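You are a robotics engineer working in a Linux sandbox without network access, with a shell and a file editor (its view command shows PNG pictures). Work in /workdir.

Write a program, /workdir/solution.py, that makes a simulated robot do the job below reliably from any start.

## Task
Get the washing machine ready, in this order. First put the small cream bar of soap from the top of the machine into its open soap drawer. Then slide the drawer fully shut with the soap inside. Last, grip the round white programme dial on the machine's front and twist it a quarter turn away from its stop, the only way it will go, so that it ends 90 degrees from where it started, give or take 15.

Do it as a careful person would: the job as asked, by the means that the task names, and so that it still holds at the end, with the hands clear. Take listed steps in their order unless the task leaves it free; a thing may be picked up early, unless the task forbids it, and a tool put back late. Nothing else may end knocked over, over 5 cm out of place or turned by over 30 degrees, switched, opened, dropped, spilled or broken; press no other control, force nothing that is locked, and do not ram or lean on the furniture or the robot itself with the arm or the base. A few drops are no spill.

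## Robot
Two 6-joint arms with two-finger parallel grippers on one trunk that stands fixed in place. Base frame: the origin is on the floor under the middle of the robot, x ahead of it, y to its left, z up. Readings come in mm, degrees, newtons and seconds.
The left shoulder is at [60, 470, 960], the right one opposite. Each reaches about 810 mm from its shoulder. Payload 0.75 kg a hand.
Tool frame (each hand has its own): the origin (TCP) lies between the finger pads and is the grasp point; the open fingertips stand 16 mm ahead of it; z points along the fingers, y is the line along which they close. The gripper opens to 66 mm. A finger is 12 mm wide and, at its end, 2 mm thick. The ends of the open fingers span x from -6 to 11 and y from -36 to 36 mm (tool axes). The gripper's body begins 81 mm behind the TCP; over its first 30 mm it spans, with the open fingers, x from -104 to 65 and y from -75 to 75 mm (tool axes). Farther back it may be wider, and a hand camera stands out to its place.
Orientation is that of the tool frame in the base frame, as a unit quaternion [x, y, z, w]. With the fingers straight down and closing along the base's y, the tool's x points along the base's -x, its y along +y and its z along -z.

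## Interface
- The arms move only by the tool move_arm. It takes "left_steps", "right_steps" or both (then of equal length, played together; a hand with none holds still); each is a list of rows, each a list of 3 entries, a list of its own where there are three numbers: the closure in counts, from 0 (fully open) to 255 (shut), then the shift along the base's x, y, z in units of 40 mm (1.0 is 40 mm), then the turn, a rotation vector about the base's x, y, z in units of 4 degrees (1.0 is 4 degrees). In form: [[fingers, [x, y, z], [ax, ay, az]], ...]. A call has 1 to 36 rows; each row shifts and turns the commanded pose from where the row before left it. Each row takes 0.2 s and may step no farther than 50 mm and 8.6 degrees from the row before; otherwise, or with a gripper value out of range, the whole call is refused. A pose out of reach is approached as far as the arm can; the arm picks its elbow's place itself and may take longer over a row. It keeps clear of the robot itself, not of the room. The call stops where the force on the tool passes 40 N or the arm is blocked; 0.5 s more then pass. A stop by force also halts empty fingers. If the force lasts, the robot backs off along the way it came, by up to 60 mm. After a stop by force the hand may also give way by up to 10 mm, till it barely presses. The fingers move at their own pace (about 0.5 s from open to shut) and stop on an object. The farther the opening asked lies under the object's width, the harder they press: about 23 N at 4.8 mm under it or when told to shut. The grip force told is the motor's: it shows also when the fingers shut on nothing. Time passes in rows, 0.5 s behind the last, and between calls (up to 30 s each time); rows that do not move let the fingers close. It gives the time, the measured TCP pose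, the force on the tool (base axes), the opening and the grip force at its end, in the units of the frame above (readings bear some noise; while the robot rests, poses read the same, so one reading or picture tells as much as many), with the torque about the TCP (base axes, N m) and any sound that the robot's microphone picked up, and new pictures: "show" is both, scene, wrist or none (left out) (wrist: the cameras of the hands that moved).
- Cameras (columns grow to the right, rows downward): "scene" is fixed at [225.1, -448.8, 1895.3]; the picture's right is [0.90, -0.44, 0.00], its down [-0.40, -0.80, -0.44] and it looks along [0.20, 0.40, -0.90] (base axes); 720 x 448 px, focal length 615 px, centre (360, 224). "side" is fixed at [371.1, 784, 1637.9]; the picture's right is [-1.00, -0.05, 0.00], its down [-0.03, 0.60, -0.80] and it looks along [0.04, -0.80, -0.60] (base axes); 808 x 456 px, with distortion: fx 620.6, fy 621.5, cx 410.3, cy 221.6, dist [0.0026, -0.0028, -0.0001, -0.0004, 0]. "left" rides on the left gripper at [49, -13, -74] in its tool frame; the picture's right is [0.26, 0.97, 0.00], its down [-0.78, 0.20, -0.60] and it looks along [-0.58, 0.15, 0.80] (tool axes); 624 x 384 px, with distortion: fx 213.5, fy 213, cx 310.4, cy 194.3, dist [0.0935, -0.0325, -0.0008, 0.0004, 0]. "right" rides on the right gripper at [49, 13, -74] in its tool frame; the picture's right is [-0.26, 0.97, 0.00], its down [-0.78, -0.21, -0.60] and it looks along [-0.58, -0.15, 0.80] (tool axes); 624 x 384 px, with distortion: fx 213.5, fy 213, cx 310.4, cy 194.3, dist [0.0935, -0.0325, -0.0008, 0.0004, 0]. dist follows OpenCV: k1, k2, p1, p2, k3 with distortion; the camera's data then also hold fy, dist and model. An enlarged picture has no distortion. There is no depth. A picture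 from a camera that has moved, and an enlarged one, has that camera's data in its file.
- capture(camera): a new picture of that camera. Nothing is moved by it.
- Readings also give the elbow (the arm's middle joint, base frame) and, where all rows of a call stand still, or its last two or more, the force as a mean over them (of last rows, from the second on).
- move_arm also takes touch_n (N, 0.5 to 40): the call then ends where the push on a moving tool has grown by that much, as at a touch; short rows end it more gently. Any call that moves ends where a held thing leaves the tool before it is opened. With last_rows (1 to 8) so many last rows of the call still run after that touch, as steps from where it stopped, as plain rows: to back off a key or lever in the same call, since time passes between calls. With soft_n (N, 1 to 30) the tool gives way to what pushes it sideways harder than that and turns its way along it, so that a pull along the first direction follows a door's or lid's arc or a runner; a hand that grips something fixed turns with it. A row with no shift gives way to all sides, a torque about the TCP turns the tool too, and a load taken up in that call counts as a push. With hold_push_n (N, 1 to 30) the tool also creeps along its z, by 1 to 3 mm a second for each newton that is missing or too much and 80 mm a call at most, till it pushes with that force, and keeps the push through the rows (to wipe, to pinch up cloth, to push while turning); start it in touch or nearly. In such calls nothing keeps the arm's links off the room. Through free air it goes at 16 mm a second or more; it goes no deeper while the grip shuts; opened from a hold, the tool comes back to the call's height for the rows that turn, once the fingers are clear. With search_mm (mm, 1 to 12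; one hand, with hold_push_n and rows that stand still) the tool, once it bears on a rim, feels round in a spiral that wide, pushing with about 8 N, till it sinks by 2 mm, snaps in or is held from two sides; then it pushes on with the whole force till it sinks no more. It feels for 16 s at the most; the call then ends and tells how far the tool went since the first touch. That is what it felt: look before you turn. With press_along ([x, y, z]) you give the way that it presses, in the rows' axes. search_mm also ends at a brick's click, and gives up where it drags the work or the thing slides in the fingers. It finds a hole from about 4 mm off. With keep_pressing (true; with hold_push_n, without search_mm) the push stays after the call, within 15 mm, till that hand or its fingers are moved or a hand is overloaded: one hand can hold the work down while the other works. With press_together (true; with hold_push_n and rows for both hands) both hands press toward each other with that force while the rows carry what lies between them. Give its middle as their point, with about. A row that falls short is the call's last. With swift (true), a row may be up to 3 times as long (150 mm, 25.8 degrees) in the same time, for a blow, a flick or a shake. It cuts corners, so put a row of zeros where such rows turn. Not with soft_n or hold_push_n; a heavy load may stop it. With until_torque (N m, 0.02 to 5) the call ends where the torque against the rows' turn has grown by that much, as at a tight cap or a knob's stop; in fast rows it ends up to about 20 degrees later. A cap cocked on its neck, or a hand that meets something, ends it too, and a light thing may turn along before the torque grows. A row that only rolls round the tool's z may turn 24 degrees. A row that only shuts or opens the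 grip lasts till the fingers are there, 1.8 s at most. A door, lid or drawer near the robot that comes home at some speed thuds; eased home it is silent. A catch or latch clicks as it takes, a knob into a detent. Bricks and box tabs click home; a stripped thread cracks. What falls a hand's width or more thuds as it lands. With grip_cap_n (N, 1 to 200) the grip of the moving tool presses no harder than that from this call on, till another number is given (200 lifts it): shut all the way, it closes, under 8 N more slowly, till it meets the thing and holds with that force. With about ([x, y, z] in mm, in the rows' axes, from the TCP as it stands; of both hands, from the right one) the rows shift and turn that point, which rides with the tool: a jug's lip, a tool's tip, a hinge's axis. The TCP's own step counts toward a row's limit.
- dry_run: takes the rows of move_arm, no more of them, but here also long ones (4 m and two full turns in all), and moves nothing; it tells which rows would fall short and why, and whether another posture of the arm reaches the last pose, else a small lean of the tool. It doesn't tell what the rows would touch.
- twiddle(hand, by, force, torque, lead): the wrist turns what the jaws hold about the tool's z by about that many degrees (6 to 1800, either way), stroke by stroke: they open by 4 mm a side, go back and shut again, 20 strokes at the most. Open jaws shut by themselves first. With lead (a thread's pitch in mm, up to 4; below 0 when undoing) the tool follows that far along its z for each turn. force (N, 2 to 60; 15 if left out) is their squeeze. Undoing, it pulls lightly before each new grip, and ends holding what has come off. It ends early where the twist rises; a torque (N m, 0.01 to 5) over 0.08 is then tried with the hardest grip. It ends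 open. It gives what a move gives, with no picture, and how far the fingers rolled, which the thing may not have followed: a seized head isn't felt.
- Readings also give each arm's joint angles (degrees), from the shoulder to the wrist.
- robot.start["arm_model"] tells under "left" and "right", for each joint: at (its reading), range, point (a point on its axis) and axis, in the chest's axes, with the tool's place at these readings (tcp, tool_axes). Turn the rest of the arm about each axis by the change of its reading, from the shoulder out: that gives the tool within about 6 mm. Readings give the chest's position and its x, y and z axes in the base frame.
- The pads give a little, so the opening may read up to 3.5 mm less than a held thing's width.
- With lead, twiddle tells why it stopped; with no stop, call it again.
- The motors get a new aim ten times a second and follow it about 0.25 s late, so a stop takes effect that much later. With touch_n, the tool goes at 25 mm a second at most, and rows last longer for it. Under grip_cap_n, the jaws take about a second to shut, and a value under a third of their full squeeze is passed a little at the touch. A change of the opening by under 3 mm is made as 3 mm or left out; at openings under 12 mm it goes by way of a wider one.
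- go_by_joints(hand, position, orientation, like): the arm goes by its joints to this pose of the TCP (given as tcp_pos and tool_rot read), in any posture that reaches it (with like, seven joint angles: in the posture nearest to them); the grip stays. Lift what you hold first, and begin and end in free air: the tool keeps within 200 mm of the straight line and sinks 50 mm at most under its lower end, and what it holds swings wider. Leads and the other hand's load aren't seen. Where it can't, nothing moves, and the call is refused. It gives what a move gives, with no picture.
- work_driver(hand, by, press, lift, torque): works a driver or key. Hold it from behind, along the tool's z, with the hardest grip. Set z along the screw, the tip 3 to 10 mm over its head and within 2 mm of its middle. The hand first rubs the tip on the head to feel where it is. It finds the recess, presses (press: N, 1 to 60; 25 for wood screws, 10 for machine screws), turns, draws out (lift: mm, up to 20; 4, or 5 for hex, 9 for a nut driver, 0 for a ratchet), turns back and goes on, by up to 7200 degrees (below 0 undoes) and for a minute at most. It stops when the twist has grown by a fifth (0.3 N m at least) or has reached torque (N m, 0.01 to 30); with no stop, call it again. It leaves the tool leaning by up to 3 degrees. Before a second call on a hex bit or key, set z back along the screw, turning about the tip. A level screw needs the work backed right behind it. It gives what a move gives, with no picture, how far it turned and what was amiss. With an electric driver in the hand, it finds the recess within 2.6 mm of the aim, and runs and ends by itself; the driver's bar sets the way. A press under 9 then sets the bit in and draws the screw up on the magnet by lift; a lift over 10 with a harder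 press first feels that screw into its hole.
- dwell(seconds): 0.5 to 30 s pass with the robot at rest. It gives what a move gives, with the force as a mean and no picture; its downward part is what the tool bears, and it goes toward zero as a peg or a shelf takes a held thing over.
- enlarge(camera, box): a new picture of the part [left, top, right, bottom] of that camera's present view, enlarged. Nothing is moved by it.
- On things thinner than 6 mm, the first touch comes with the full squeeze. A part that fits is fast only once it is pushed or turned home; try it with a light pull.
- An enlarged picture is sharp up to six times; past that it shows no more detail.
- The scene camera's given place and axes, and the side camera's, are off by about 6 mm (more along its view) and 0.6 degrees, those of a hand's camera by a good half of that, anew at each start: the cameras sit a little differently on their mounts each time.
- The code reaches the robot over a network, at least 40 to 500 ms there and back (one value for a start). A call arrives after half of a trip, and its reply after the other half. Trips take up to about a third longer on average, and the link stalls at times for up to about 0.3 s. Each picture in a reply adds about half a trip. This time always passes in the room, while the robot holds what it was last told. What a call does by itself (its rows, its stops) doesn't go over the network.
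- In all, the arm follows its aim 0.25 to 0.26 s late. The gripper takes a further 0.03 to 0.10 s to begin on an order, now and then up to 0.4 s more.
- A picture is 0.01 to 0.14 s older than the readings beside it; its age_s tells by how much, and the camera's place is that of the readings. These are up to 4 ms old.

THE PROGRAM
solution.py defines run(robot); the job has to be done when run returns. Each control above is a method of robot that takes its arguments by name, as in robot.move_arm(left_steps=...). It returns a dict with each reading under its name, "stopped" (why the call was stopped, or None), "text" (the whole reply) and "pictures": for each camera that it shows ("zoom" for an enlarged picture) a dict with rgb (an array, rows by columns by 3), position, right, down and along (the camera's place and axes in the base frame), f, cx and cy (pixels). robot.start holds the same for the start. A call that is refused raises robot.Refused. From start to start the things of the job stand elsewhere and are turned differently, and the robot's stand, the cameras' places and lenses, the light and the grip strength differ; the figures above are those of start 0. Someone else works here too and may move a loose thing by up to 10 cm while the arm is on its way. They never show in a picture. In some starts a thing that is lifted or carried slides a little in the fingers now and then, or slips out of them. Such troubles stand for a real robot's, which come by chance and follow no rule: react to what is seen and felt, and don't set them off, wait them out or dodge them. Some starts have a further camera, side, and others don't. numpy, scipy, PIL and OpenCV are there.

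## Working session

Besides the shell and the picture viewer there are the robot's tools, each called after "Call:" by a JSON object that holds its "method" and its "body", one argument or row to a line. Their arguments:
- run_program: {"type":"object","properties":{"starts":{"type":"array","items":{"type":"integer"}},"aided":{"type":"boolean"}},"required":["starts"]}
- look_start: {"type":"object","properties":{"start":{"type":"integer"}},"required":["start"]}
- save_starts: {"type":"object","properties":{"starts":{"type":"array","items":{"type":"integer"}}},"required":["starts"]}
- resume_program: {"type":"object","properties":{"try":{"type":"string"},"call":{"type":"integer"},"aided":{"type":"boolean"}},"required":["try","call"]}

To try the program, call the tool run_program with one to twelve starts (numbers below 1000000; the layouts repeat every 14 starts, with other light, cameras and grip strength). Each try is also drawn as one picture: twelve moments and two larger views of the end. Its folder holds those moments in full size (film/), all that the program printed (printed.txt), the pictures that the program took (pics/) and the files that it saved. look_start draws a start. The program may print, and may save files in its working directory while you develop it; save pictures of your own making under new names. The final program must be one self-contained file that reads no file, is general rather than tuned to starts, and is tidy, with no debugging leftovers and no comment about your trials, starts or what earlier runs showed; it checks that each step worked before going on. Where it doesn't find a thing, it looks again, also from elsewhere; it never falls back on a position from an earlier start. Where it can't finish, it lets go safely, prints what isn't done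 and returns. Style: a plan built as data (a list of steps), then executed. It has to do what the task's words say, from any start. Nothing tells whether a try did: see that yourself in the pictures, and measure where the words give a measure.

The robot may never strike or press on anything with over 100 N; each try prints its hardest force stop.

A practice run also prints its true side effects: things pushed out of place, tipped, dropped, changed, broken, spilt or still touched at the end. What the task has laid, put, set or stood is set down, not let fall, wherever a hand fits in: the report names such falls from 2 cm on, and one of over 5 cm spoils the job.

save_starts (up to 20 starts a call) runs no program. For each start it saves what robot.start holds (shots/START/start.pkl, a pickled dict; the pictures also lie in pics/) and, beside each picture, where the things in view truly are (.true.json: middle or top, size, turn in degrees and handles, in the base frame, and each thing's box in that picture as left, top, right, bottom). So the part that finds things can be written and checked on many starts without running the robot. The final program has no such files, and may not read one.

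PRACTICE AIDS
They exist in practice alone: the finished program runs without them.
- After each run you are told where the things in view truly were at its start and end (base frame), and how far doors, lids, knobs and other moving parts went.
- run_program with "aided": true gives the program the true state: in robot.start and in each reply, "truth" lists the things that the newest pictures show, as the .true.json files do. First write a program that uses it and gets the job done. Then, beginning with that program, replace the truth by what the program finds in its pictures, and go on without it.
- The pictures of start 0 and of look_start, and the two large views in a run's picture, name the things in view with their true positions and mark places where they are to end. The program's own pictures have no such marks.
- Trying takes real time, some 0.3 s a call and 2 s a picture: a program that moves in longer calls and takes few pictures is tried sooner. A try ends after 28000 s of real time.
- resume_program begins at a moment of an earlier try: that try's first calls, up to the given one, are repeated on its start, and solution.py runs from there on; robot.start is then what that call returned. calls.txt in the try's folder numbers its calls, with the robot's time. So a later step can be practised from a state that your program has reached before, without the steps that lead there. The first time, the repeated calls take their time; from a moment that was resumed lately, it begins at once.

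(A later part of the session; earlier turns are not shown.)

```bash
cd /workdir/dev; cat mk.sh; wc -l p*.py; cat p0_head.py p1_fit.py p2_models.py
```

```text
#!/bin/bash
cd /workdir/dev; ./build.sh p0_head.py p1_fit.py p2_models.py p3_arm.py p4_see.py p5_hand.py p6_job.py "$@"
python3 -c "import runpy,os;os.chdir('/tmp');runpy.run_path('/workdir/solution.py')"
    8 p0_head.py
  247 p1_fit.py
  142 p2_models.py
  175 p3_arm.py
  171 p4_see.py
   95 p5_hand.py
  488 p6_job.py
 1326 total
from collections import Counter
from functools import cached_property
from typing import Callable, NamedTuple

import cv2
import numpy as np
from scipy.spatial.transform import Rotation

# ---------------------------------------------------------------- geometry

def turn(degrees):
    """Rotation matrix (or matrices) of a rotation vector in degrees."""
    return Rotation.from_rotvec(np.array(degrees, float), degrees=True).as_matrix()


def turn_of(matrix):
    return Rotation.from_matrix(matrix).as_rotvec(degrees=True)


def frame(position=(0, 0, 0), axes=np.eye(3)):
    """Homogeneous pose(s) from a position and a rotation matrix."""
    position, axes = np.asarray(position, float), np.asarray(axes, float)
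    pose = np.zeros(np.broadcast_shapes(position.shape[:-1], axes.shape[:-2]) + (4, 4))
    pose[..., :3, :3], pose[..., :3, 3], pose[..., 3, 3] = axes, position, 1.0
    return pose


def nudge(x):
    """Pose(s) from six numbers: a shift in mm and a rotation vector in degrees."""
    x = np.asarray(x, float)
    return frame(x[..., :3], turn(x[..., 3:6]))


def apply(pose, points):
    return np.asarray(points, float) @ np.swapaxes(pose[..., :3, :3], -1, -2) + (
        pose[..., None, :3, 3] if np.ndim(points) > 1 else pose[..., :3, 3])


def unit(v):
    v = np.asarray(v, float)
    return v / np.maximum(np.linalg.norm(v, axis=-1, keepdims=True), 1e-9)


def wrap(angle, period=360.0):
    return (angle + period / 2) % period - period / 2


def behind_boxes(eye, points, boxes):
    """Which points are hidden from the eye by axis-aligned boxes (low, high)."""
    hidden = np.zeros(len(points), bool)
    way = points - eye
    way = np.where(np.abs(way) < 1e-9, 1e-9, way)
    for low, high in boxes:
        a, b = (np.array(low) - eye) / way, (np.array(high) - eye) / way
        enter, leave = np.minimum(a, b).max(1), np.maximum(a, b).min(1)
        hidden |= (enter < leave) & (leave > 0) & (enter < 1)
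    return hidden


# ---------------------------------------------------------------- pictures

class View:
    """A picture, its lens and the pose of its camera. Its edges are those of one shade: white or blue."""

    BINS = 12

    def __init__(self, picture, shade="white", masked=None):
        self.shade = shade
        self.picture, self.rgb = picture, np.ascontiguousarray(picture["rgb"])
        self.height, self.width = self.rgb.shape[:2]
        self.pose = frame(picture["position"], np.column_stack([picture[k] for k in ("right", "down", "along")]))
        self.focal = np.array([picture["f"], picture.get("fy", picture["f"])], float)
        self.centre = np.array([picture["cx"], picture["cy"]], float) - 0.5
        self.dist = np.array(picture.get("dist", np.zeros(5)), float)
        self.masked = np.zeros((self.height, self.width), bool) if masked is None else masked

    @cached_property
    def blue(self):
        """The same picture with edges between blue and yellow: cream stands out from white there, and shadows don't."""
        return View(self.picture, "blue", self.masked)

    def pixels(self, points):
        """Pixels of points given in the camera's frame; far outside if it can't see them."""
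        xy = points[..., :2] / np.maximum(points[..., 2:], 1e-3)
        r2 = (xy ** 2).sum(-1, keepdims=True)
        if self.dist.any():
            k1, k2, p1, p2, k3 = self.dist[:5]
            x, y, s = xy[..., :1], xy[..., 1:], np.minimum(r2, 3.0)
            xy = xy * (1 + s * (k1 + s * (k2 + s * k3))) + np.concatenate(
                [2 * p1 * x * y + p2 * (s + 2 * x * x), p1 * (s + 2 * y * y) + 2 * p2 * x * y], -1)
        return np.where((points[..., 2:] > 5) & (r2 < 9), xy * self.focal + self.centre, -1e4)

    def project(self, points, pose=None):
        return self.pixels(apply(np.linalg.inv(self.pose if pose is None else pose), points))

    def rays(self, pixels):
        """Directions in the camera's frame."""
        lens = np.array([[self.focal[0], 0, self.centre[0]], [0, self.focal[1], self.centre[1]], [0, 0, 1]])
        xy = cv2.undistortPoints(np.asarray(pixels, float).reshape(-1, 1, 2), lens, self.dist)[:, 0]
        return np.column_stack([xy, np.ones(len(xy))])

    def on_plane(self, pixels, axis, value, pose=None):
        pose = self.pose if pose is None else pose
        ways = self.rays(pixels) @ pose[:3, :3].T
        return pose[:3, 3] + ways * ((value - pose[axis, 3]) / ways[:, axis])[:, None]

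    def index(self, pixels, margin=2):
        """Rows, columns and usability of pixels."""
        u, v = np.rint(pixels[..., 0]).astype(int), np.rint(pixels[..., 1]).astype(int)
        inside = (u >= margin) & (u < self.width - margin) & (v >= margin) & (v < self.height - margin)
        u, v = np.where(inside, u, 0), np.where(inside, v, 0)
        return v, u, inside & ~self.masked[v, u]

    @cached_property
    def slope(self):
        """Gradient of the shade, in units of its noise."""
        rgb = self.rgb.astype(np.float32)
        if self.shade == "white":
            shade = cv2.GaussianBlur(np.log(rgb @ np.float32([0.15, 0.3, 0.55]) + 25), (0, 0), 0.8)
        else:
            shade = cv2.GaussianBlur(np.log(rgb + 25) @ np.float32([-0.75, -0.25, 1]), (0, 0), 1.2)
        slope = np.dstack([cv2.Scharr(shade, cv2.CV_32F, 1, 0), cv2.Scharr(shade, cv2.CV_32F, 0, 1)]) / 32
        return slope / max(float(np.percentile(np.linalg.norm(slope, axis=2), 35)), 0.0015)

    @cached_property
    def edge_distance(self):
        """For each direction, the distance to the nearest edge that runs that way."""
        gx, gy = (np.clip(self.slope[..., k] * 50, -3e4, 3e4).astype(np.int16) for k in (0, 1))
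        edges = cv2.Canny(gx, gy, 130, 230, L2gradient=True) > 0
        _, labels, stats, _ = cv2.connectedComponentsWithStats(edges.astype(np.uint8))
        edges &= (stats[:, cv2.CC_STAT_AREA] >= 8)[labels] & ~self.masked
        angle = np.degrees(np.arctan2(self.slope[..., 1], self.slope[..., 0]))
        return np.stack([
            cv2.distanceTransform((~(edges & (np.abs(wrap(angle - k * 180 / self.BINS, 180)) < 17))).astype(np.uint8),
                                  cv2.DIST_L2, 3) for k in range(self.BINS)]).clip(0, 200)


def sample(image, pixels):
    pixels = np.asarray(pixels, np.float32)
    return cv2.remap(image, pixels[..., 0], pixels[..., 1], cv2.INTER_LINEAR, borderMode=cv2.BORDER_REPLICATE)


# ---------------------------------------------------------------- fitting outlines to pictures

def line(a, b, bright=(0, 0, 0), pitch=8.0):
    """Samples of an edge. Each row: point, direction, and the side that is brighter (zero if unknown)."""
    a, b = np.array(a, float), np.array(b, float)
    count = max(2, int(round(np.linalg.norm(b - a) / pitch)))
    points = a + (b - a) * ((np.arange(count) + 0.5) / count)[:, None]
    return np.stack([points, np.tile(unit(b - a), (count, 1)), np.tile(np.array(bright, float), (count, 1))], 1)


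def loop(corners, inward=0, trim=0.0, pitch=8.0):
    """Samples of a polygon's sides; inward is 1 if its inside is brighter, -1 if darker."""
    corners = np.array(corners, float)
    return np.concatenate([
        line(a + unit(b - a) * trim, b - unit(b - a) * trim, inward * unit(corners.mean(0) - (a + b) / 2), pitch)
        for a, b in zip(corners, np.roll(corners, -1, 0))])


def ring(middle, axis, radius, inward=0, count=36):
    """Samples of a circle round one of the frame's axes."""
    angle = np.arange(count) * 2 * np.pi / count
    out = np.roll(np.column_stack([0 * angle, np.cos(angle), np.sin(angle)]), axis, 1)
    return np.stack([middle + radius * out, np.cross(np.eye(3)[axis], out), -inward * out], 1)


def trace(view, outline, poses):
    """Pixels and image normals of an outline for pose(s) of it in the camera's frame."""
    here = view.pixels(apply(poses, outline[:, 0]))
    way = unit(view.pixels(apply(poses, outline[:, 0] + 0.5 * outline[:, 1])) - here)
    return here, np.stack([-way[..., 1], way[..., 0]], -1)


def resemblance(view, outline, poses, reach):
    """How near the outline lies to edges of its own direction, from 0 to 1, for each pose."""
    here, normal = trace(view, outline, poses)
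    v, u, usable = view.index(here)
    bins = np.rint(np.arctan2(normal[..., 1], normal[..., 0]) / np.pi * view.BINS).astype(int) % view.BINS
    near = np.exp(-0.5 * (view.edge_distance[bins, v, u] / reach) ** 2)
    return np.where(usable, near, 0.3).mean(-1)


def match(view, outline, pose, reach):
    """For each sample, the nearest good edge across it: pixel, normal and weight."""
    here, normal = trace(view, outline, pose)
    side = ((view.pixels(apply(pose, outline[:, 0] + 0.5 * outline[:, 2])) - here) * normal).sum(1)
    steps = np.arange(-reach - 1, reach + 1.01, 0.5)
    probes = here[:, None] + normal[:, None] * steps[:, None]
    slope = sample(view.slope, probes)
    across = (slope * normal[:, None]).sum(2)
    across = np.where((np.abs(side) > 1e-6)[:, None], across * np.sign(side)[:, None], np.abs(across))
    before, peak, after = across[:, :-2], across[:, 1:-1], across[:, 2:]
    good = (peak >= before) & (peak > after) & (peak > 2.2) & (peak > 0.85 * np.linalg.norm(slope[:, 1:-1], axis=2))
    good &= view.index(probes[:, 1:-1])[2]
    strength = np.where(good, np.abs(peak) / (np.abs(peak) + 6), 0)
    rows, best = np.arange(len(here)), (strength * np.exp(-0.5 * (steps[1:-1] / (0.7 * reach)) ** 2)).argmax(1)
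    a, b, c = before[rows, best], peak[rows, best], after[rows, best]
    offset = steps[1:-1][best] + 0.25 * np.clip((a - c) / np.minimum(a - 2 * b + c, -1e-6), -1, 1)
    return here + normal * offset[:, None], normal, strength[rows, best]


class Fit(NamedTuple):
    x: np.ndarray
    pose: np.ndarray
    support: float
    count: int
    merit: float


def settle(view, outline_for, pose_of, x, spread, reaches):
    """Draws an outline onto the edges near it. pose_of(x) is its pose in the camera's frame; x ~ N(0, spread)."""
    x, spread = np.array(x, float), np.array(spread, float)
    outline = outline_for(pose_of(x))
    if len(outline) < 6:
        return Fit(x, pose_of(x), 0.0, 0, -np.inf)
    probes = np.vstack([np.zeros(len(x)), np.diag(spread * 1e-3)])
    for reach in reaches:
        edge, normal, weight = match(view, outline, pose_of(x), reach)
        for _ in range(3):
            miss = ((view.pixels(apply(pose_of(x + probes), outline[:, 0])) - edge) * normal).sum(-1)
            slopes = (miss[1:] - miss[0]).T * 1e3
            firm = 0.5 * weight / (1 + (miss[0] / max(0.35 * reach, 0.8)) ** 2) ** 2
            x = x - spread * np.linalg.solve(slopes.T @ (slopes * firm[:, None]) + np.eye(len(x)),
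                                             slopes.T @ (miss[0] * firm) + x / spread)
    pose = pose_of(x)
    outline = outline_for(pose)
    if len(outline) < 6:
        return Fit(x, pose, 0.0, 0, -np.inf)
    here = trace(view, outline, pose)[0]
    edge, _, weight = match(view, outline, pose, reaches[-1])
    usable = view.index(here)[2]
    hits = (usable * (weight > 0) * np.exp(-(((edge - here) ** 2).sum(1) / reaches[-1] ** 2))).sum()
    merit = hits - 0.3 * usable.sum() - 0.5 * ((x / spread) ** 2).sum()
    return Fit(x, pose, hits / max(usable.sum(), 1), int(usable.sum()), merit)


def search(view, outline_for, pose_of, spread, reach, groups=None, tries=8, fine=1.5):
    """The best fit of an outline: rough guesses are ranked, and the best few are settled.

    The guesses come in groups, each of which shows the camera about the same outline."""
    spread = np.array(spread, float)
    if groups is None:
        groups = [np.vstack([0 * spread, np.random.default_rng(0).normal(size=(3000, len(spread))) * spread])]
    scores = []
    for guesses in groups:
        outline = outline_for(pose_of(guesses.mean(0)))
        outline = outline[::max(1, len(outline) // 130)]
        for part in np.array_split(guesses, 1 + len(guesses) // 2000):
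            scores.append(resemblance(view, outline, pose_of(part), 0.6 * reach) if len(outline) else np.zeros(len(part)))
    reaches = np.r_[np.geomspace(max(reach, fine), fine, 6), fine]
    best = np.concatenate(groups)[np.argsort(-np.concatenate(scores))[:tries]]
    return max((settle(view, outline_for, pose_of, guess, spread, reaches) for guess in best), key=lambda fit: fit.merit)


# ---------------------------------------------------------------- shapes
# Machine frame: origin on the floor under the dial's pivot, x into the machine, y to the left, z up (mm).

TOP_Z, TOP_DEPTH, TOP_Y = 850.0, 590.0, (-304.5, 295.0)
RIM_Z, FLOOR_Z = 816.0, 741.0
TRAY_WALLS = ((94.7, 98.5, 816.3), (135.8, 139.4, 814.5), (179.7, 183.3, 814.5), (265.7, 269.5, 816.3))
WIDE_BAY_Y = (TRAY_WALLS[2][1], TRAY_WALLS[3][0])
PANEL_Y, PANEL_Z, PANEL_THICK, TRAY_FRONT = (79.5, 289.3), (733.3, 824.3), 18.2, 22.3
HANDLE_Y, HANDLE_Z, HANDLE_OUT = (124.3, 245.8), 767.0, 26.6
DIAL_Z, DIAL_OUT, DIAL_RADIUS = 776.0, 21.0, 20.5
SOAP_HALF = np.array([37.5, 24.0, 10.0])
CUP_RADIUS, CUP_HEIGHT = 37.0, 110.0
FULL_GAP = 66.0


def drawer_front_outline(slide):
    front, back, low, high = -slide, PANEL_THICK - slide, *PANEL_Z
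    (right, left), lip = PANEL_Y, -slide - HANDLE_OUT
    parts = [line([front, right + 6, high], [front, left - 6, high], (1, 0, 0)),
             line([back, right + 6, high], [back, left - 6, high], (-1, 0, 0)),
             line([front, right + 6, low], [front, left - 6, low], (0, 0, 1), 12),
             line([lip, HANDLE_Y[0] + 3, HANDLE_Z], [lip, HANDLE_Y[1] - 3, HANDLE_Z], (1, 0, 0), 5),
             line([front, HANDLE_Y[0] + 3, HANDLE_Z], [front, HANDLE_Y[1] - 3, HANDLE_Z], (-1, 0, 0), 5)]
    for y, handle_y, inward in zip(PANEL_Y, HANDLE_Y, (1, -1)):
        parts += [line([front + 4, y, high], [back - 4, y, high], (0, inward, 0), 3),
                  line([front, y, high - 8], [front, y, low + 8]), line([back, y, high - 8], [back, y, low + 8]),
                  line([lip + 3, handle_y, HANDLE_Z], [front - 3, handle_y, HANDLE_Z], (0, inward, 0), 5)]
    if slide > 50:
        wall = TRAY_FRONT - slide
        parts.append(line([wall, TRAY_WALLS[0][0] + 12, RIM_Z], [wall, TRAY_WALLS[3][1] - 12, RIM_Z], (-1, 0, 0)))
    return np.concatenate(parts)


def tray_outline(slide):
    """The tray's long walls, which look the same wherever the drawer stands."""
    if slide < 50:
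        return np.zeros((0, 3, 3))
    return np.concatenate([line([TRAY_FRONT - slide + 12, y, z], [15, y, z], (0, inward, 0))
                           for a, b, z in TRAY_WALLS for y, inward in ((a, 1), (b, -1))])


def dial_outline():
    return ring([-DIAL_OUT, 0, DIAL_Z], 0, DIAL_RADIUS, -1)


def body_outline():
    (right, left), z = TOP_Y, TOP_Z - 1.7
    display = [[-0.7, y, h] for y, h in ((-279, 781.7), (-130.6, 781.7), (-130.6, 811.6), (-279, 811.6))]
    return np.concatenate([
        line([0.8, right + 8, z], [0.8, left - 8, z], pitch=12),
        line([8, left, z], [TOP_DEPTH - 8, left, z], (0, -1, 0), 20),
        line([8, right, z], [TOP_DEPTH - 8, right, z], (0, 1, 0), 20),
        line([TOP_DEPTH, right + 8, z], [TOP_DEPTH, left - 8, z], (-1, 0, 0), 30),
        line([-0.7, 73.2, 733], [-0.7, 73.2, 819]), loop(display, -1, 2), dial_outline()])


def fixed_outline(slide):
    return np.concatenate([body_outline(), tray_outline(slide)])


def machine_boxes(slide):
    """The machine's solid parts, a little shrunk, for telling what is hidden."""
    boxes = [([2.3, TOP_Y[0] + 1.5, 830], [TOP_DEPTH - 1.5, TOP_Y[1] - 1.5, TOP_Z - 2.2]),
             ([3.3, TOP_Y[0] + 2.5, 0], [TOP_DEPTH - 2.5, 72, 830]),
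             ([0.6 - slide, PANEL_Y[0] + 0.6, PANEL_Z[0] + 0.6], [PANEL_THICK - 0.6 - slide, PANEL_Y[1] - 0.6, PANEL_Z[1] - 0.6]),
             ([0.6 - slide - HANDLE_OUT, HANDLE_Y[0] + 0.6, HANDLE_Z - 20], [-slide, HANDLE_Y[1] - 0.6, HANDLE_Z - 0.6]),
             ([TRAY_FRONT - slide, TRAY_WALLS[0][0], FLOOR_Z - 3], [30, TRAY_WALLS[3][1], FLOOR_Z - 0.6]),
             ([0.6 - DIAL_OUT, -17, DIAL_Z - 17], [0, 17, DIAL_Z + 17])]
    return boxes + [([TRAY_FRONT - slide, a + 0.3, FLOOR_Z], [30, b - 0.3, z - 0.6]) for a, b, z in TRAY_WALLS]


def machine_in_view(slide, outline=None):
    """A function that gives the samples of the machine that a camera can see."""
    outline = np.concatenate([fixed_outline(slide), drawer_front_outline(slide)]) if outline is None else outline
    boxes = machine_boxes(slide)
    return lambda pose: outline[~behind_boxes(np.linalg.inv(pose)[:3, 3], outline[:, 0], boxes)]


def soap_silhouette(pose):
    """Samples of the soap's silhouette, for its pose in the camera's frame."""
    eye, parts, inset = np.linalg.inv(pose)[:3, 3], [], SOAP_HALF - 0.5
    for along in range(3):
        i, j = (along + 1) % 3, (along + 2) % 3
        for si in (-1, 1):
            for sj in (-1, 1):
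                if (si * eye[i] > SOAP_HALF[i]) != (sj * eye[j] > SOAP_HALF[j]):
                    outward, half = np.zeros(3), np.zeros(3)
                    outward[[i, j]], half[along] = (si, sj), SOAP_HALF[along] - 3.5
                    middle = outward * inset
                    foreshortened = np.linalg.norm(np.cross(unit(half), unit(middle - eye)))
                    parts.append(line(middle - half, middle + half, unit(outward), 2.5 / max(foreshortened, 0.1)))
    return np.concatenate(parts) if parts else np.zeros((0, 3, 3))


def soap_corners():
    return np.array([[x, y, z] for x in (-1, 1) for y in (-1, 1) for z in (-1, 1)]) * SOAP_HALF


def finger_outline(gap):
    """Edges of both fingers that the hand's camera sees against the background (tool frame)."""
    parts, half = [], gap / 2 + 0.6
    for s in (1, -1):
        tip, shoulder = np.array([8.0, s * (half + 2.4), 16]), np.array([18.1, s * (half + 22.8), -33])
        pad, root = np.array([-1.9, s * half, 16]), np.array([-25.5, s * (half + 6.4), -50])
        parts += [line(tip + 0.03 * (shoulder - tip), tip + 0.55 * (shoulder - tip), (1, 0.5 * s, 0), 2),
                  line(pad + 0.04 * (root - pad), pad + 0.8 * (root - pad), (-0.1, -s, 0), 3),
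                  line([7, s * half, 16], pad + [1, 0, 0], (0, -s, 0.5), 1.3)]
    return np.concatenate(parts)


def cover(view, points, *pixels):
    """The pixels inside the hull of some points, given in the camera's frame, and of further pixels."""
    points[:, 2] = np.maximum(points[:, 2], 0.36 * np.linalg.norm(points[:, :2], axis=1))
    mask = np.zeros((view.height, view.width), np.uint8)
    cv2.fillConvexPoly(mask, cv2.convexHull(np.vstack([view.pixels(points), *pixels]).astype(np.int32)), 1)
    return cv2.dilate(mask, np.ones((5, 5), np.uint8)) > 0


def finger_mask(view, mount, gap):
    """The pixels that the fingers may cover."""
    corners = np.array([(10, -1, 17), (10, 4, 17), (-3, -1, 17), (-3, 4, 17), (22, 1, -33), (22, 25, -33), (-20, 1, -33),
                        (-20, 25, -33), (22, 3, -45), (22, 28, -45), (-27, 3, -58), (0, 28, -58)]) + [0, gap / 2, 0]
    return np.any([cover(view, apply(np.linalg.inv(mount), corners * [1, side, 1]), [column, view.height])
                   for side, column in ((1, view.width), (-1, 0))], 0)


# Balls that hold the hand and what it grips: x, y, z and radius (tool frame).
HAND_BALLS = np.array([(3, 33, 5, 13), (3, -33, 5, 13), (0, 42, -42, 26), (0, -42, -42, 26), (0, 56, -98, 28),
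                       (0, -56, -98, 28), (0, 0, -100, 42), (-82, 0, -103, 36), (46, 10, -90, 28), (0, 0, -150, 46),
                       (0, 0, -200, 52), (-10, 0, 15, 30), (-32, 0, 36, 30)], float)


def clearance(pose, obstacles):
    """The least distance between the hand and the things that stand on the machine."""
    if not len(obstacles):
        return np.inf
    balls = apply(pose, HAND_BALLS[:, :3])
    beside = np.linalg.norm(balls[:, None, :2] - obstacles[:, :2], axis=2) - obstacles[:, 2]
    above = np.maximum(balls[:, 2:] - TOP_Z - CUP_HEIGHT - 10, 0)
    return float((np.hypot(np.maximum(beside, 0), above) - HAND_BALLS[:, 3:]).min())
```

```bash
cd /workdir/dev; cat p3_arm.py p4_see.py
```

```text
# ---------------------------------------------------------------- the arm

class Trouble(Exception):
    """A step can't be done as planned."""


def lean(heading, pitch, roll=0.0, spin=0.0):
    """Tool axes: fingers down, pitched forward along a heading, rolled about it, and spun about themselves."""
    return (turn([0, 0, heading]) @ turn([roll, 0, 0]) @ turn([0, -pitch, 0]) @ np.diag([-1.0, 1, -1])
            @ turn([0, 0, spin]))


def blend(a, b, share):
    """The pose that lies a share of the way from a to b."""
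    return frame(a[:3, 3] + share * (b[:3, 3] - a[:3, 3]), turn(share * turn_of(b[:3, :3] @ a[:3, :3].T)) @ a[:3, :3])


def apart(a, b):
    return np.linalg.norm(a[:3, 3] - b[:3, 3]), np.linalg.norm(turn_of(a[:3, :3] @ b[:3, :3].T))


class Arm:
    """One arm. Its joints stick within a band round their aim, so each aim leads its joint by that band."""

    BAND = np.array([0.2, 1.3, 0.5, 0.25, 0.3, 0.25])

    def __init__(self, robot, side):
        self.robot, self.side, self.reply, self.closure = robot, side, robot.start, 0
        model = robot.start["arm_model"][side]
        self.used = [k for k, axis in enumerate(model["axis"]) if np.any(axis)]
        chest = frame(robot.start["chest position"], np.array(robot.start["chest axes"], float).T)
        self.axes = unit(np.array(model["axis"], float)[self.used]) @ chest[:3, :3].T
        self.points = apply(chest, np.array(model["point"], float)[self.used])
        self.rest, self.range = np.array(model["at"], float)[self.used], np.array(model["range"], float)[self.used]
        self.rest_pose = chest @ frame(model["tcp"], Rotation.from_matrix(np.array(model["tool_axes"]).T).as_matrix())
        self.shoulder = self.points[1]
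        self.wrist_back = float(np.linalg.norm(self.rest_pose[:3, 3] - self.points[4]))
        self.aim, self.band = self.joints, self.BAND.copy()
        plumb = frame(self.read_pose[:3, 3], lean(0, 0))
        if apart(plumb, self.read_pose)[1] < 4:
            self.aim = self.solve(plumb, self.joints)
        self.middle, self.way = np.zeros(6), np.zeros(6)

    def reading(self, name):
        return np.array(self.reply[f"{self.side}_{name}"], float)

    @property
    def joints(self):
        return self.reading("joint angles")[self.used]

    @property
    def read_pose(self):
        return frame(self.reading("tcp_pos"), Rotation.from_quat(self.reading("tool_rot")).as_matrix())

    @property
    def gap(self):
        return float(self.reading("finger_gap"))

    def chain(self, joints):
        """The tool's pose and its Jacobian (mm and degrees per degree)."""
        pose, axes, points = np.eye(4), [], []
        for axis, point, rotation in zip(self.axes, self.points, turn(self.axes * (joints - self.rest)[:, None])):
            axes.append(pose[:3, :3] @ axis)
            points.append(apply(pose, point))
            pose = pose @ frame(point - rotation @ point, rotation)
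        pose = pose @ self.rest_pose
        return pose, np.vstack([np.radians(np.cross(axes, pose[:3, 3] - np.array(points))).T, np.array(axes).T])

    def solve(self, pose, seed):
        """Joint angles for a pose, near the seed; None if there are none."""
        joints, scale = np.array(seed, float), np.array([1, 1, 1, 4, 4, 4.0])
        for _ in range(60):
            now, jacobian = self.chain(joints)
            miss = np.r_[pose[:3, 3] - now[:3, 3], turn_of(pose[:3, :3] @ now[:3, :3].T)] * scale
            if np.abs(miss).max() < 0.02:
                return joints
            jacobian = jacobian * scale[:, None]
            step = np.linalg.solve(jacobian.T @ jacobian + 1e-3 * np.eye(6), jacobian.T @ miss)
            joints += step * min(1.0, 20 / np.abs(step).max())
            joints[2] = max(joints[2], 15.0)
        return None

    def posture(self, pose):
        """The elbow-up posture for a pose with the wrist bent its usual way, or None."""
        wrist = pose[:3, 3] - self.wrist_back * pose[:3, 2] - self.shoulder
        bearing = np.degrees(np.arctan2(wrist[1], wrist[0])) * np.sign(self.axes[0][2])
        for swivel in (0, -70, 70):
            joints = self.solve(pose, [bearing, 20, 90, swivel, 50, 0])
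            if joints is not None:
                if joints[4] < 0:
                    joints[3:] = joints[3] + 180, -joints[4], joints[5] + 180
                joints[3:] = wrap(joints[3:])
                return joints if self.allows(joints) else None
        return None

    def allows(self, joints, margin=4.0):
        return bool(np.all((joints > self.range[:, 0] + margin) & (joints < self.range[:, 1] - margin)))

    def stretch(self, pose):
        """Distance from the shoulder to the wrist."""
        return float(np.linalg.norm(pose[:3, 3] - self.wrist_back * pose[:3, 2] - self.shoulder))

    def send(self, rows, **options):
        self.reply = self.robot.move_arm(**{f"{self.side}_steps": rows}, **options)
        return self.reply

    def wait(self, rows=1, **options):
        return self.send([[self.closure, [0, 0, 0], [0, 0, 0]]] * rows, **options)

    def set_gap(self, gap, **options):
        self.closure = int(np.clip(round(255 * (1 - gap / FULL_GAP)), 0, 255))
        self.wait(3, **options)

    def press(self, direction, newtons, rows):
        """Lets the tool creep along a direction of the base frame until it pushes with a force."""
        self.wait(rows, hold_push_n=newtons, press_along=direction.tolist())
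        self.restart_aim()
        return self.reply

    def restart_aim(self):
        self.aim, self.middle, self.way = self.joints, np.zeros(6), np.zeros(6)

    def rows_between(self, a, b, speed):
        """Rows that take the aim from joint angles a to b, and the aim after each."""
        far, turned = apart(self.chain(a)[0], self.chain(b)[0])
        count = int(max(1, np.ceil(far / (0.2 * speed)), np.ceil(max(turned, np.abs(b - a).max()) / 6)))
        while True:
            aims = [a + (b - a) * k / count for k in range(count + 1)]
            poses = [self.chain(aim)[0] for aim in aims]
            steps = [(q[:3, 3] - p[:3, 3], turn_of(q[:3, :3] @ p[:3, :3].T)) for p, q in zip(poses, poses[1:])]
            if all(np.linalg.norm(shift) < 48 and np.linalg.norm(twist) < 8.4 for shift, twist in steps):
                return [([self.closure, (shift / 40).tolist(), (twist / 4).tolist()], aim)
                        for (shift, twist), aim in zip(steps, aims[1:])]
            count += 1

    def drive(self, postures, speed=120.0, touching=False, **options):
        """Goes through postures, straight in the joints. Returns why it was stopped, or None."""
        here, aim, rows = self.joints, self.aim, []
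        before, way = here, np.zeros(6)
        for there in postures:
            way = np.where(np.abs(there - here) > 0.12, np.sign(there - here), 0)
            held = np.clip(aim - here, self.middle - 0.6 * self.band, self.middle + 0.6 * self.band)
            lead = np.where(way != 0, self.middle + way * self.band, held)
            if np.abs(there - here).max() < 12 and np.abs(here + lead - aim).max() > 0.3:
                rows += self.rows_between(aim, here + lead, 240)
                aim = here + lead
            rows += self.rows_between(aim, there + lead, speed)
            if there is not postures[-1]:
                before = there
            here, aim = there, there + lead
        rows.append(([self.closure, [0, 0, 0], [0, 0, 0]], aim))
        for k in range(0, len(rows), 36):
            self.send([row for row, _ in rows[k:k + 36]], **options)
            self.aim = rows[k:k + 36][-1][1]
            stopped = self.reply["stopped"] or next((key for key in self.reply if "out of reach" in key), None)
            if stopped:
                self.restart_aim()
                return stopped
        if touching:
            self.way = np.zeros(6)
        else:
            self.learn(before, way)
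        return None

    def learn(self, before, way):
        """Moves each joint's band so that it explains where the joint came to rest."""
        lag, moved = self.aim - self.joints, (self.joints - before) * way > 0.15
        edge = self.middle + way * self.band
        outside = (lag - edge) * way > 0
        reversed_ = (self.way == -way) & (np.abs(self.joints - before) < 10) & (moved | outside)
        self.band = np.clip(self.band + np.where(reversed_, 0.25 * (lag - edge) * way, 0), 0.7 * self.BAND, 1.5 * self.BAND)
        self.middle = np.where(moved | outside, lag - way * self.band, self.middle).clip(-4, 4)
        self.way = np.where(moved, way, self.way)


# ---------------------------------------------------------------- finding things

def grid(*axes):
    return np.stack(np.meshgrid(*axes, indexing="ij"), -1).reshape(-1, len(axes))


def on_floor(x):
    """Pose(s) from x, y and a heading."""
    x = np.asarray(x, float)
    return frame(x * [1, 1, 0], turn(x[..., 2:] * [0, 0, 1]))


def find_machine(view, tilt=0.6):
    """The machine's place in the base frame and the camera's pose in the machine's frame, or None."""
    middle, spread = np.array([530.0, -170, 0]), [150, 150, 3, 6, 6, 9, tilt, tilt, tilt]

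    def pose_of(x):
        return np.linalg.inv(view.pose @ nudge(x[..., 3:])) @ on_floor(middle + x[..., :3])

    guesses = grid(np.arange(-160, 161, 8), np.arange(-240, 241, 8), np.arange(-12, 13, 3), *[[0]] * 6)
    fits = [search(view, machine_in_view(slide), pose_of, spread, 6, [guesses], tries=4) for slide in (170, 130)]
    fit = max(fits, key=lambda fit: fit.merit)
    if fit.support < 0.35 or fit.count < 80:
        return None
    return on_floor(middle + fit.x[:3]), np.linalg.inv(fit.pose)


def find_slide(view, camera):
    """How far the drawer stands out, and the share of its front's outline that was seen there."""
    pose, best = np.linalg.inv(camera), (0.0, None, 0.0)
    for slide in np.arange(0, 205, 1.0):
        outline = machine_in_view(slide, drawer_front_outline(slide))(pose)
        if len(outline) >= 10:
            here = trace(view, outline, pose)[0]
            edge, _, weight = match(view, outline, pose, 2)
            usable = view.index(here)[2]
            hits = (usable * weight * np.exp(-((edge - here) ** 2).sum(1) / 2)).sum()
            best = max(best, (hits, slide, hits / max(usable.sum(), 1)), key=lambda found: found[0])
    return best[1:]


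def on_top(view, camera):
    """The pixels that lie well within the machine's top."""
    small = grid(np.arange(1.5, view.height + 2, 4), np.arange(1.5, view.width + 2, 4))[:, ::-1]
    points = view.on_plane(small, 2, TOP_Z, camera)
    inside = ((points[:, :2] > [3, TOP_Y[0] + 3]) & (points[:, :2] < [TOP_DEPTH - 40, TOP_Y[1] - 3])).all(1)
    inside &= (points - camera[:3, 3]) @ camera[:3, 2] > 0
    inside = cv2.erode(inside.reshape(len(np.unique(small[:, 1])), -1).astype(np.uint8), np.ones((3, 3), np.uint8))
    return np.kron(inside, np.ones((4, 4), np.uint8))[:view.height, :view.width] > 0


class TopMap:
    """The machine's top as seen from above, made from one picture."""

    CELL = 2.0

    def __init__(self, view, camera, height):
        xs, ys = np.arange(6, TOP_DEPTH - 60, self.CELL), np.arange(TOP_Y[0] + 6, TOP_Y[1] - 6, self.CELL)
        self.points = grid(xs, ys, [TOP_Z + height]).reshape(len(xs), len(ys), 3)
        pixels = view.project(self.points.reshape(-1, 3), camera).reshape(len(xs), len(ys), 2)
        rows, columns, self.seen = view.index(pixels)
        self.seen &= on_top(view, camera)[rows, columns]
        self.colour = np.log(sample(view.rgb, pixels).astype(np.float32) + 8)
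        self.edges = sample(np.linalg.norm(view.slope, axis=2), pixels)
        if self.seen.any():
            self.colour -= np.percentile(self.colour[self.seen], 60, axis=0)
        self.vivid = self.seen & (np.ptp(self.colour, axis=2) > 0.42)
        self.dark = self.seen & (self.colour.max(2) < -0.75)

    def grown(self, mask, by):
        return cv2.distanceTransform((~mask).astype(np.uint8), cv2.DIST_L2, 3) <= by / self.CELL


def find_obstacles(view, camera):
    """Coloured things that stand on the machine: x, y and radius of each. A cup's rim tells its place closely."""
    top, found = TopMap(view, camera, 5), []
    vivid = cv2.morphologyEx(top.vivid.astype(np.uint8), cv2.MORPH_CLOSE, np.ones((5, 5), np.uint8))
    count, labels = cv2.connectedComponents(cv2.morphologyEx(vivid, cv2.MORPH_OPEN, np.ones((5, 5), np.uint8)))
    for label in range(1, count):
        points = top.points[labels == label][:, :2]
        if len(points) * top.CELL ** 2 < 900:
            continue
        away = unit(points.mean(0) - camera[:2, 3])
        depth = points @ away
        foot = points[depth < depth.min() + 60].mean(0)
        rim = search(view, lambda pose: ring([*foot, TOP_Z + CUP_HEIGHT], 2, CUP_RADIUS, -1),
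                     lambda x: np.linalg.inv(camera) @ frame(x), [15, 15, 2], 4)
        is_cup = rim.support > 0.55 and rim.count > 16 and np.linalg.norm(rim.x) < 34
        found.append([*(foot + rim.x[:2]), CUP_RADIUS + 2] if is_cup else [*foot, 52.0])
    return np.array(found).reshape(-1, 3)


def merged(*lists):
    """All these obstacles, but none that is known roughly where the same one is known closely."""
    things = np.vstack(lists)
    same = np.linalg.norm(things[:, None, :2] - things[:, :2], axis=2) < 70
    return things[~(same & (things[:, 2] < things[:, 2:])).any(1)]


def soap_spots(view, camera, most=3):
    """Places on the top where something pale with fine detail lies, the likeliest first."""
    top = TopMap(view, camera, 12)
    plain = top.seen & ~top.grown(top.vivid, 16) & ~top.grown(top.dark, 8)
    reach = np.linalg.norm(top.points - camera[:3, 3], axis=2)
    plain &= reach ** 2 < 5 * view.focal[0] * (camera[2, 3] - TOP_Z)
    detail = cv2.GaussianBlur(np.where(plain, np.clip(top.edges - 3, 0, 10), 0).astype(np.float32), (0, 0), 20 / top.CELL)
    spots = []
    while len(spots) < most and detail.max() > 0.25:
        spots.append(top.points[np.unravel_index(detail.argmax(), detail.shape)][:2])
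        detail[np.linalg.norm(top.points[..., :2] - spots[-1], axis=2) < 60] = 0
    return spots


def soap_at(x):
    return frame([0, 0, TOP_Z + SOAP_HALF[2]]) @ on_floor(x)


def fit_soap(view, camera_of, spot, doubt, around=40.0):
    """Fits the soap near a spot on the top: the fit and the soap's pose.

    camera_of(change) is the camera's pose; its height and tilt may change by about the doubt (mm, degrees)."""
    def change_of(x):
        return np.concatenate([0 * x[..., :2], x[..., 3:], 0 * x[..., :1]], -1)

    def pose_of(x):
        return np.linalg.inv(camera_of(change_of(x))) @ soap_at(x[..., :3] + [*spot, 0])

    steps = np.linspace(-around, around, 25)
    groups = [grid(steps, steps, [heading], [0], [0], [0]) for heading in np.arange(-90, 90, 7.5)]
    scale = view.focal[0] / np.linalg.norm(pose_of(np.zeros(6))[:3, 3])
    fit = search(view.blue, soap_silhouette, pose_of, [60, 60, 500, doubt[0], doubt[1], doubt[1]], max(3.0, 5 * scale),
                 groups, tries=12)
    return fit._replace(x=change_of(fit.x)), soap_at(fit.x[:3] + [*spot, 0])


def fit_held_soap(view, tool, hold, up, shift, tilt):
    """Fits the soap in the fingers, where it may have sunk under its weight. The tool's pose is in the camera's frame."""
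    def pose_of(x):
        return tool @ frame(x[..., :3] + x[..., 6:] * up) @ hold @ frame(axes=turn(x[..., 3:6]))

    return search(view.blue, soap_silhouette, pose_of, [shift, 1, shift, 0.6 * tilt, tilt, 2, 10], 8, tries=16)


def cream_in_drawer(view, camera, slide):
    """The area (square mm, at the rim's height) of the largest patch that is yellower than the tray along its length."""
    xs, ys = np.arange(TRAY_FRONT - slide + 20, -8, 1.0), np.arange(TRAY_WALLS[0][1] + 2, TRAY_WALLS[3][0] - 2, 1.0)
    if len(xs) < 60:
        return 0
    pixels = view.project(grid(xs, ys, [RIM_Z]), camera).reshape(len(xs), len(ys), 2)
    seen = view.index(pixels)[2]
    yellow = cv2.GaussianBlur(np.log(sample(view.rgb, pixels).astype(np.float32) + 25) @ np.float32([0.75, 0.25, -1]), (0, 0), 1.2)
    plain = np.percentile(np.where(seen, yellow, 9), 20, axis=0)
    cream = cv2.morphologyEx((seen & (yellow - plain > 0.075)).astype(np.uint8), cv2.MORPH_OPEN, np.ones((9, 9), np.uint8))
    return int(cv2.connectedComponentsWithStats(cream)[2][1:, cv2.CC_STAT_AREA].max(initial=0))


def read_dial(view, camera):
    """The angle of the dial's red pointer, clockwise from the top, or None."""
    fit = search(view, lambda pose: dial_outline(), lambda x: np.linalg.inv(camera) @ frame(x), [0.7, 1.5, 1.5], 4)
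    angles, radii = np.radians(np.arange(0, 360, 2.0))[:, None], np.arange(9, 17.5, 1.0)
    points = np.stack([0 * angles * radii - DIAL_OUT, -np.sin(angles) * radii, DIAL_Z + np.cos(angles) * radii], -1)
    pixels = view.pixels(apply(fit.pose, points.reshape(-1, 3))).reshape(len(angles), -1, 2)
    red = np.log(sample(view.rgb, pixels).astype(np.float32) + 15) @ np.float32([1, -1, 0])
    ridge = np.where(view.index(pixels)[2], red - np.maximum(np.roll(red, 9, 0), np.roll(red, -9, 0)), 0).mean(1)
    best = int(ridge.argmax())
    if ridge[best] < 0.08:
        return None
    near = np.arange(-5, 6)
    return float(wrap(2 * (best + np.average(near, weights=np.maximum(ridge[(best + near) % len(ridge)], 0)))))
```

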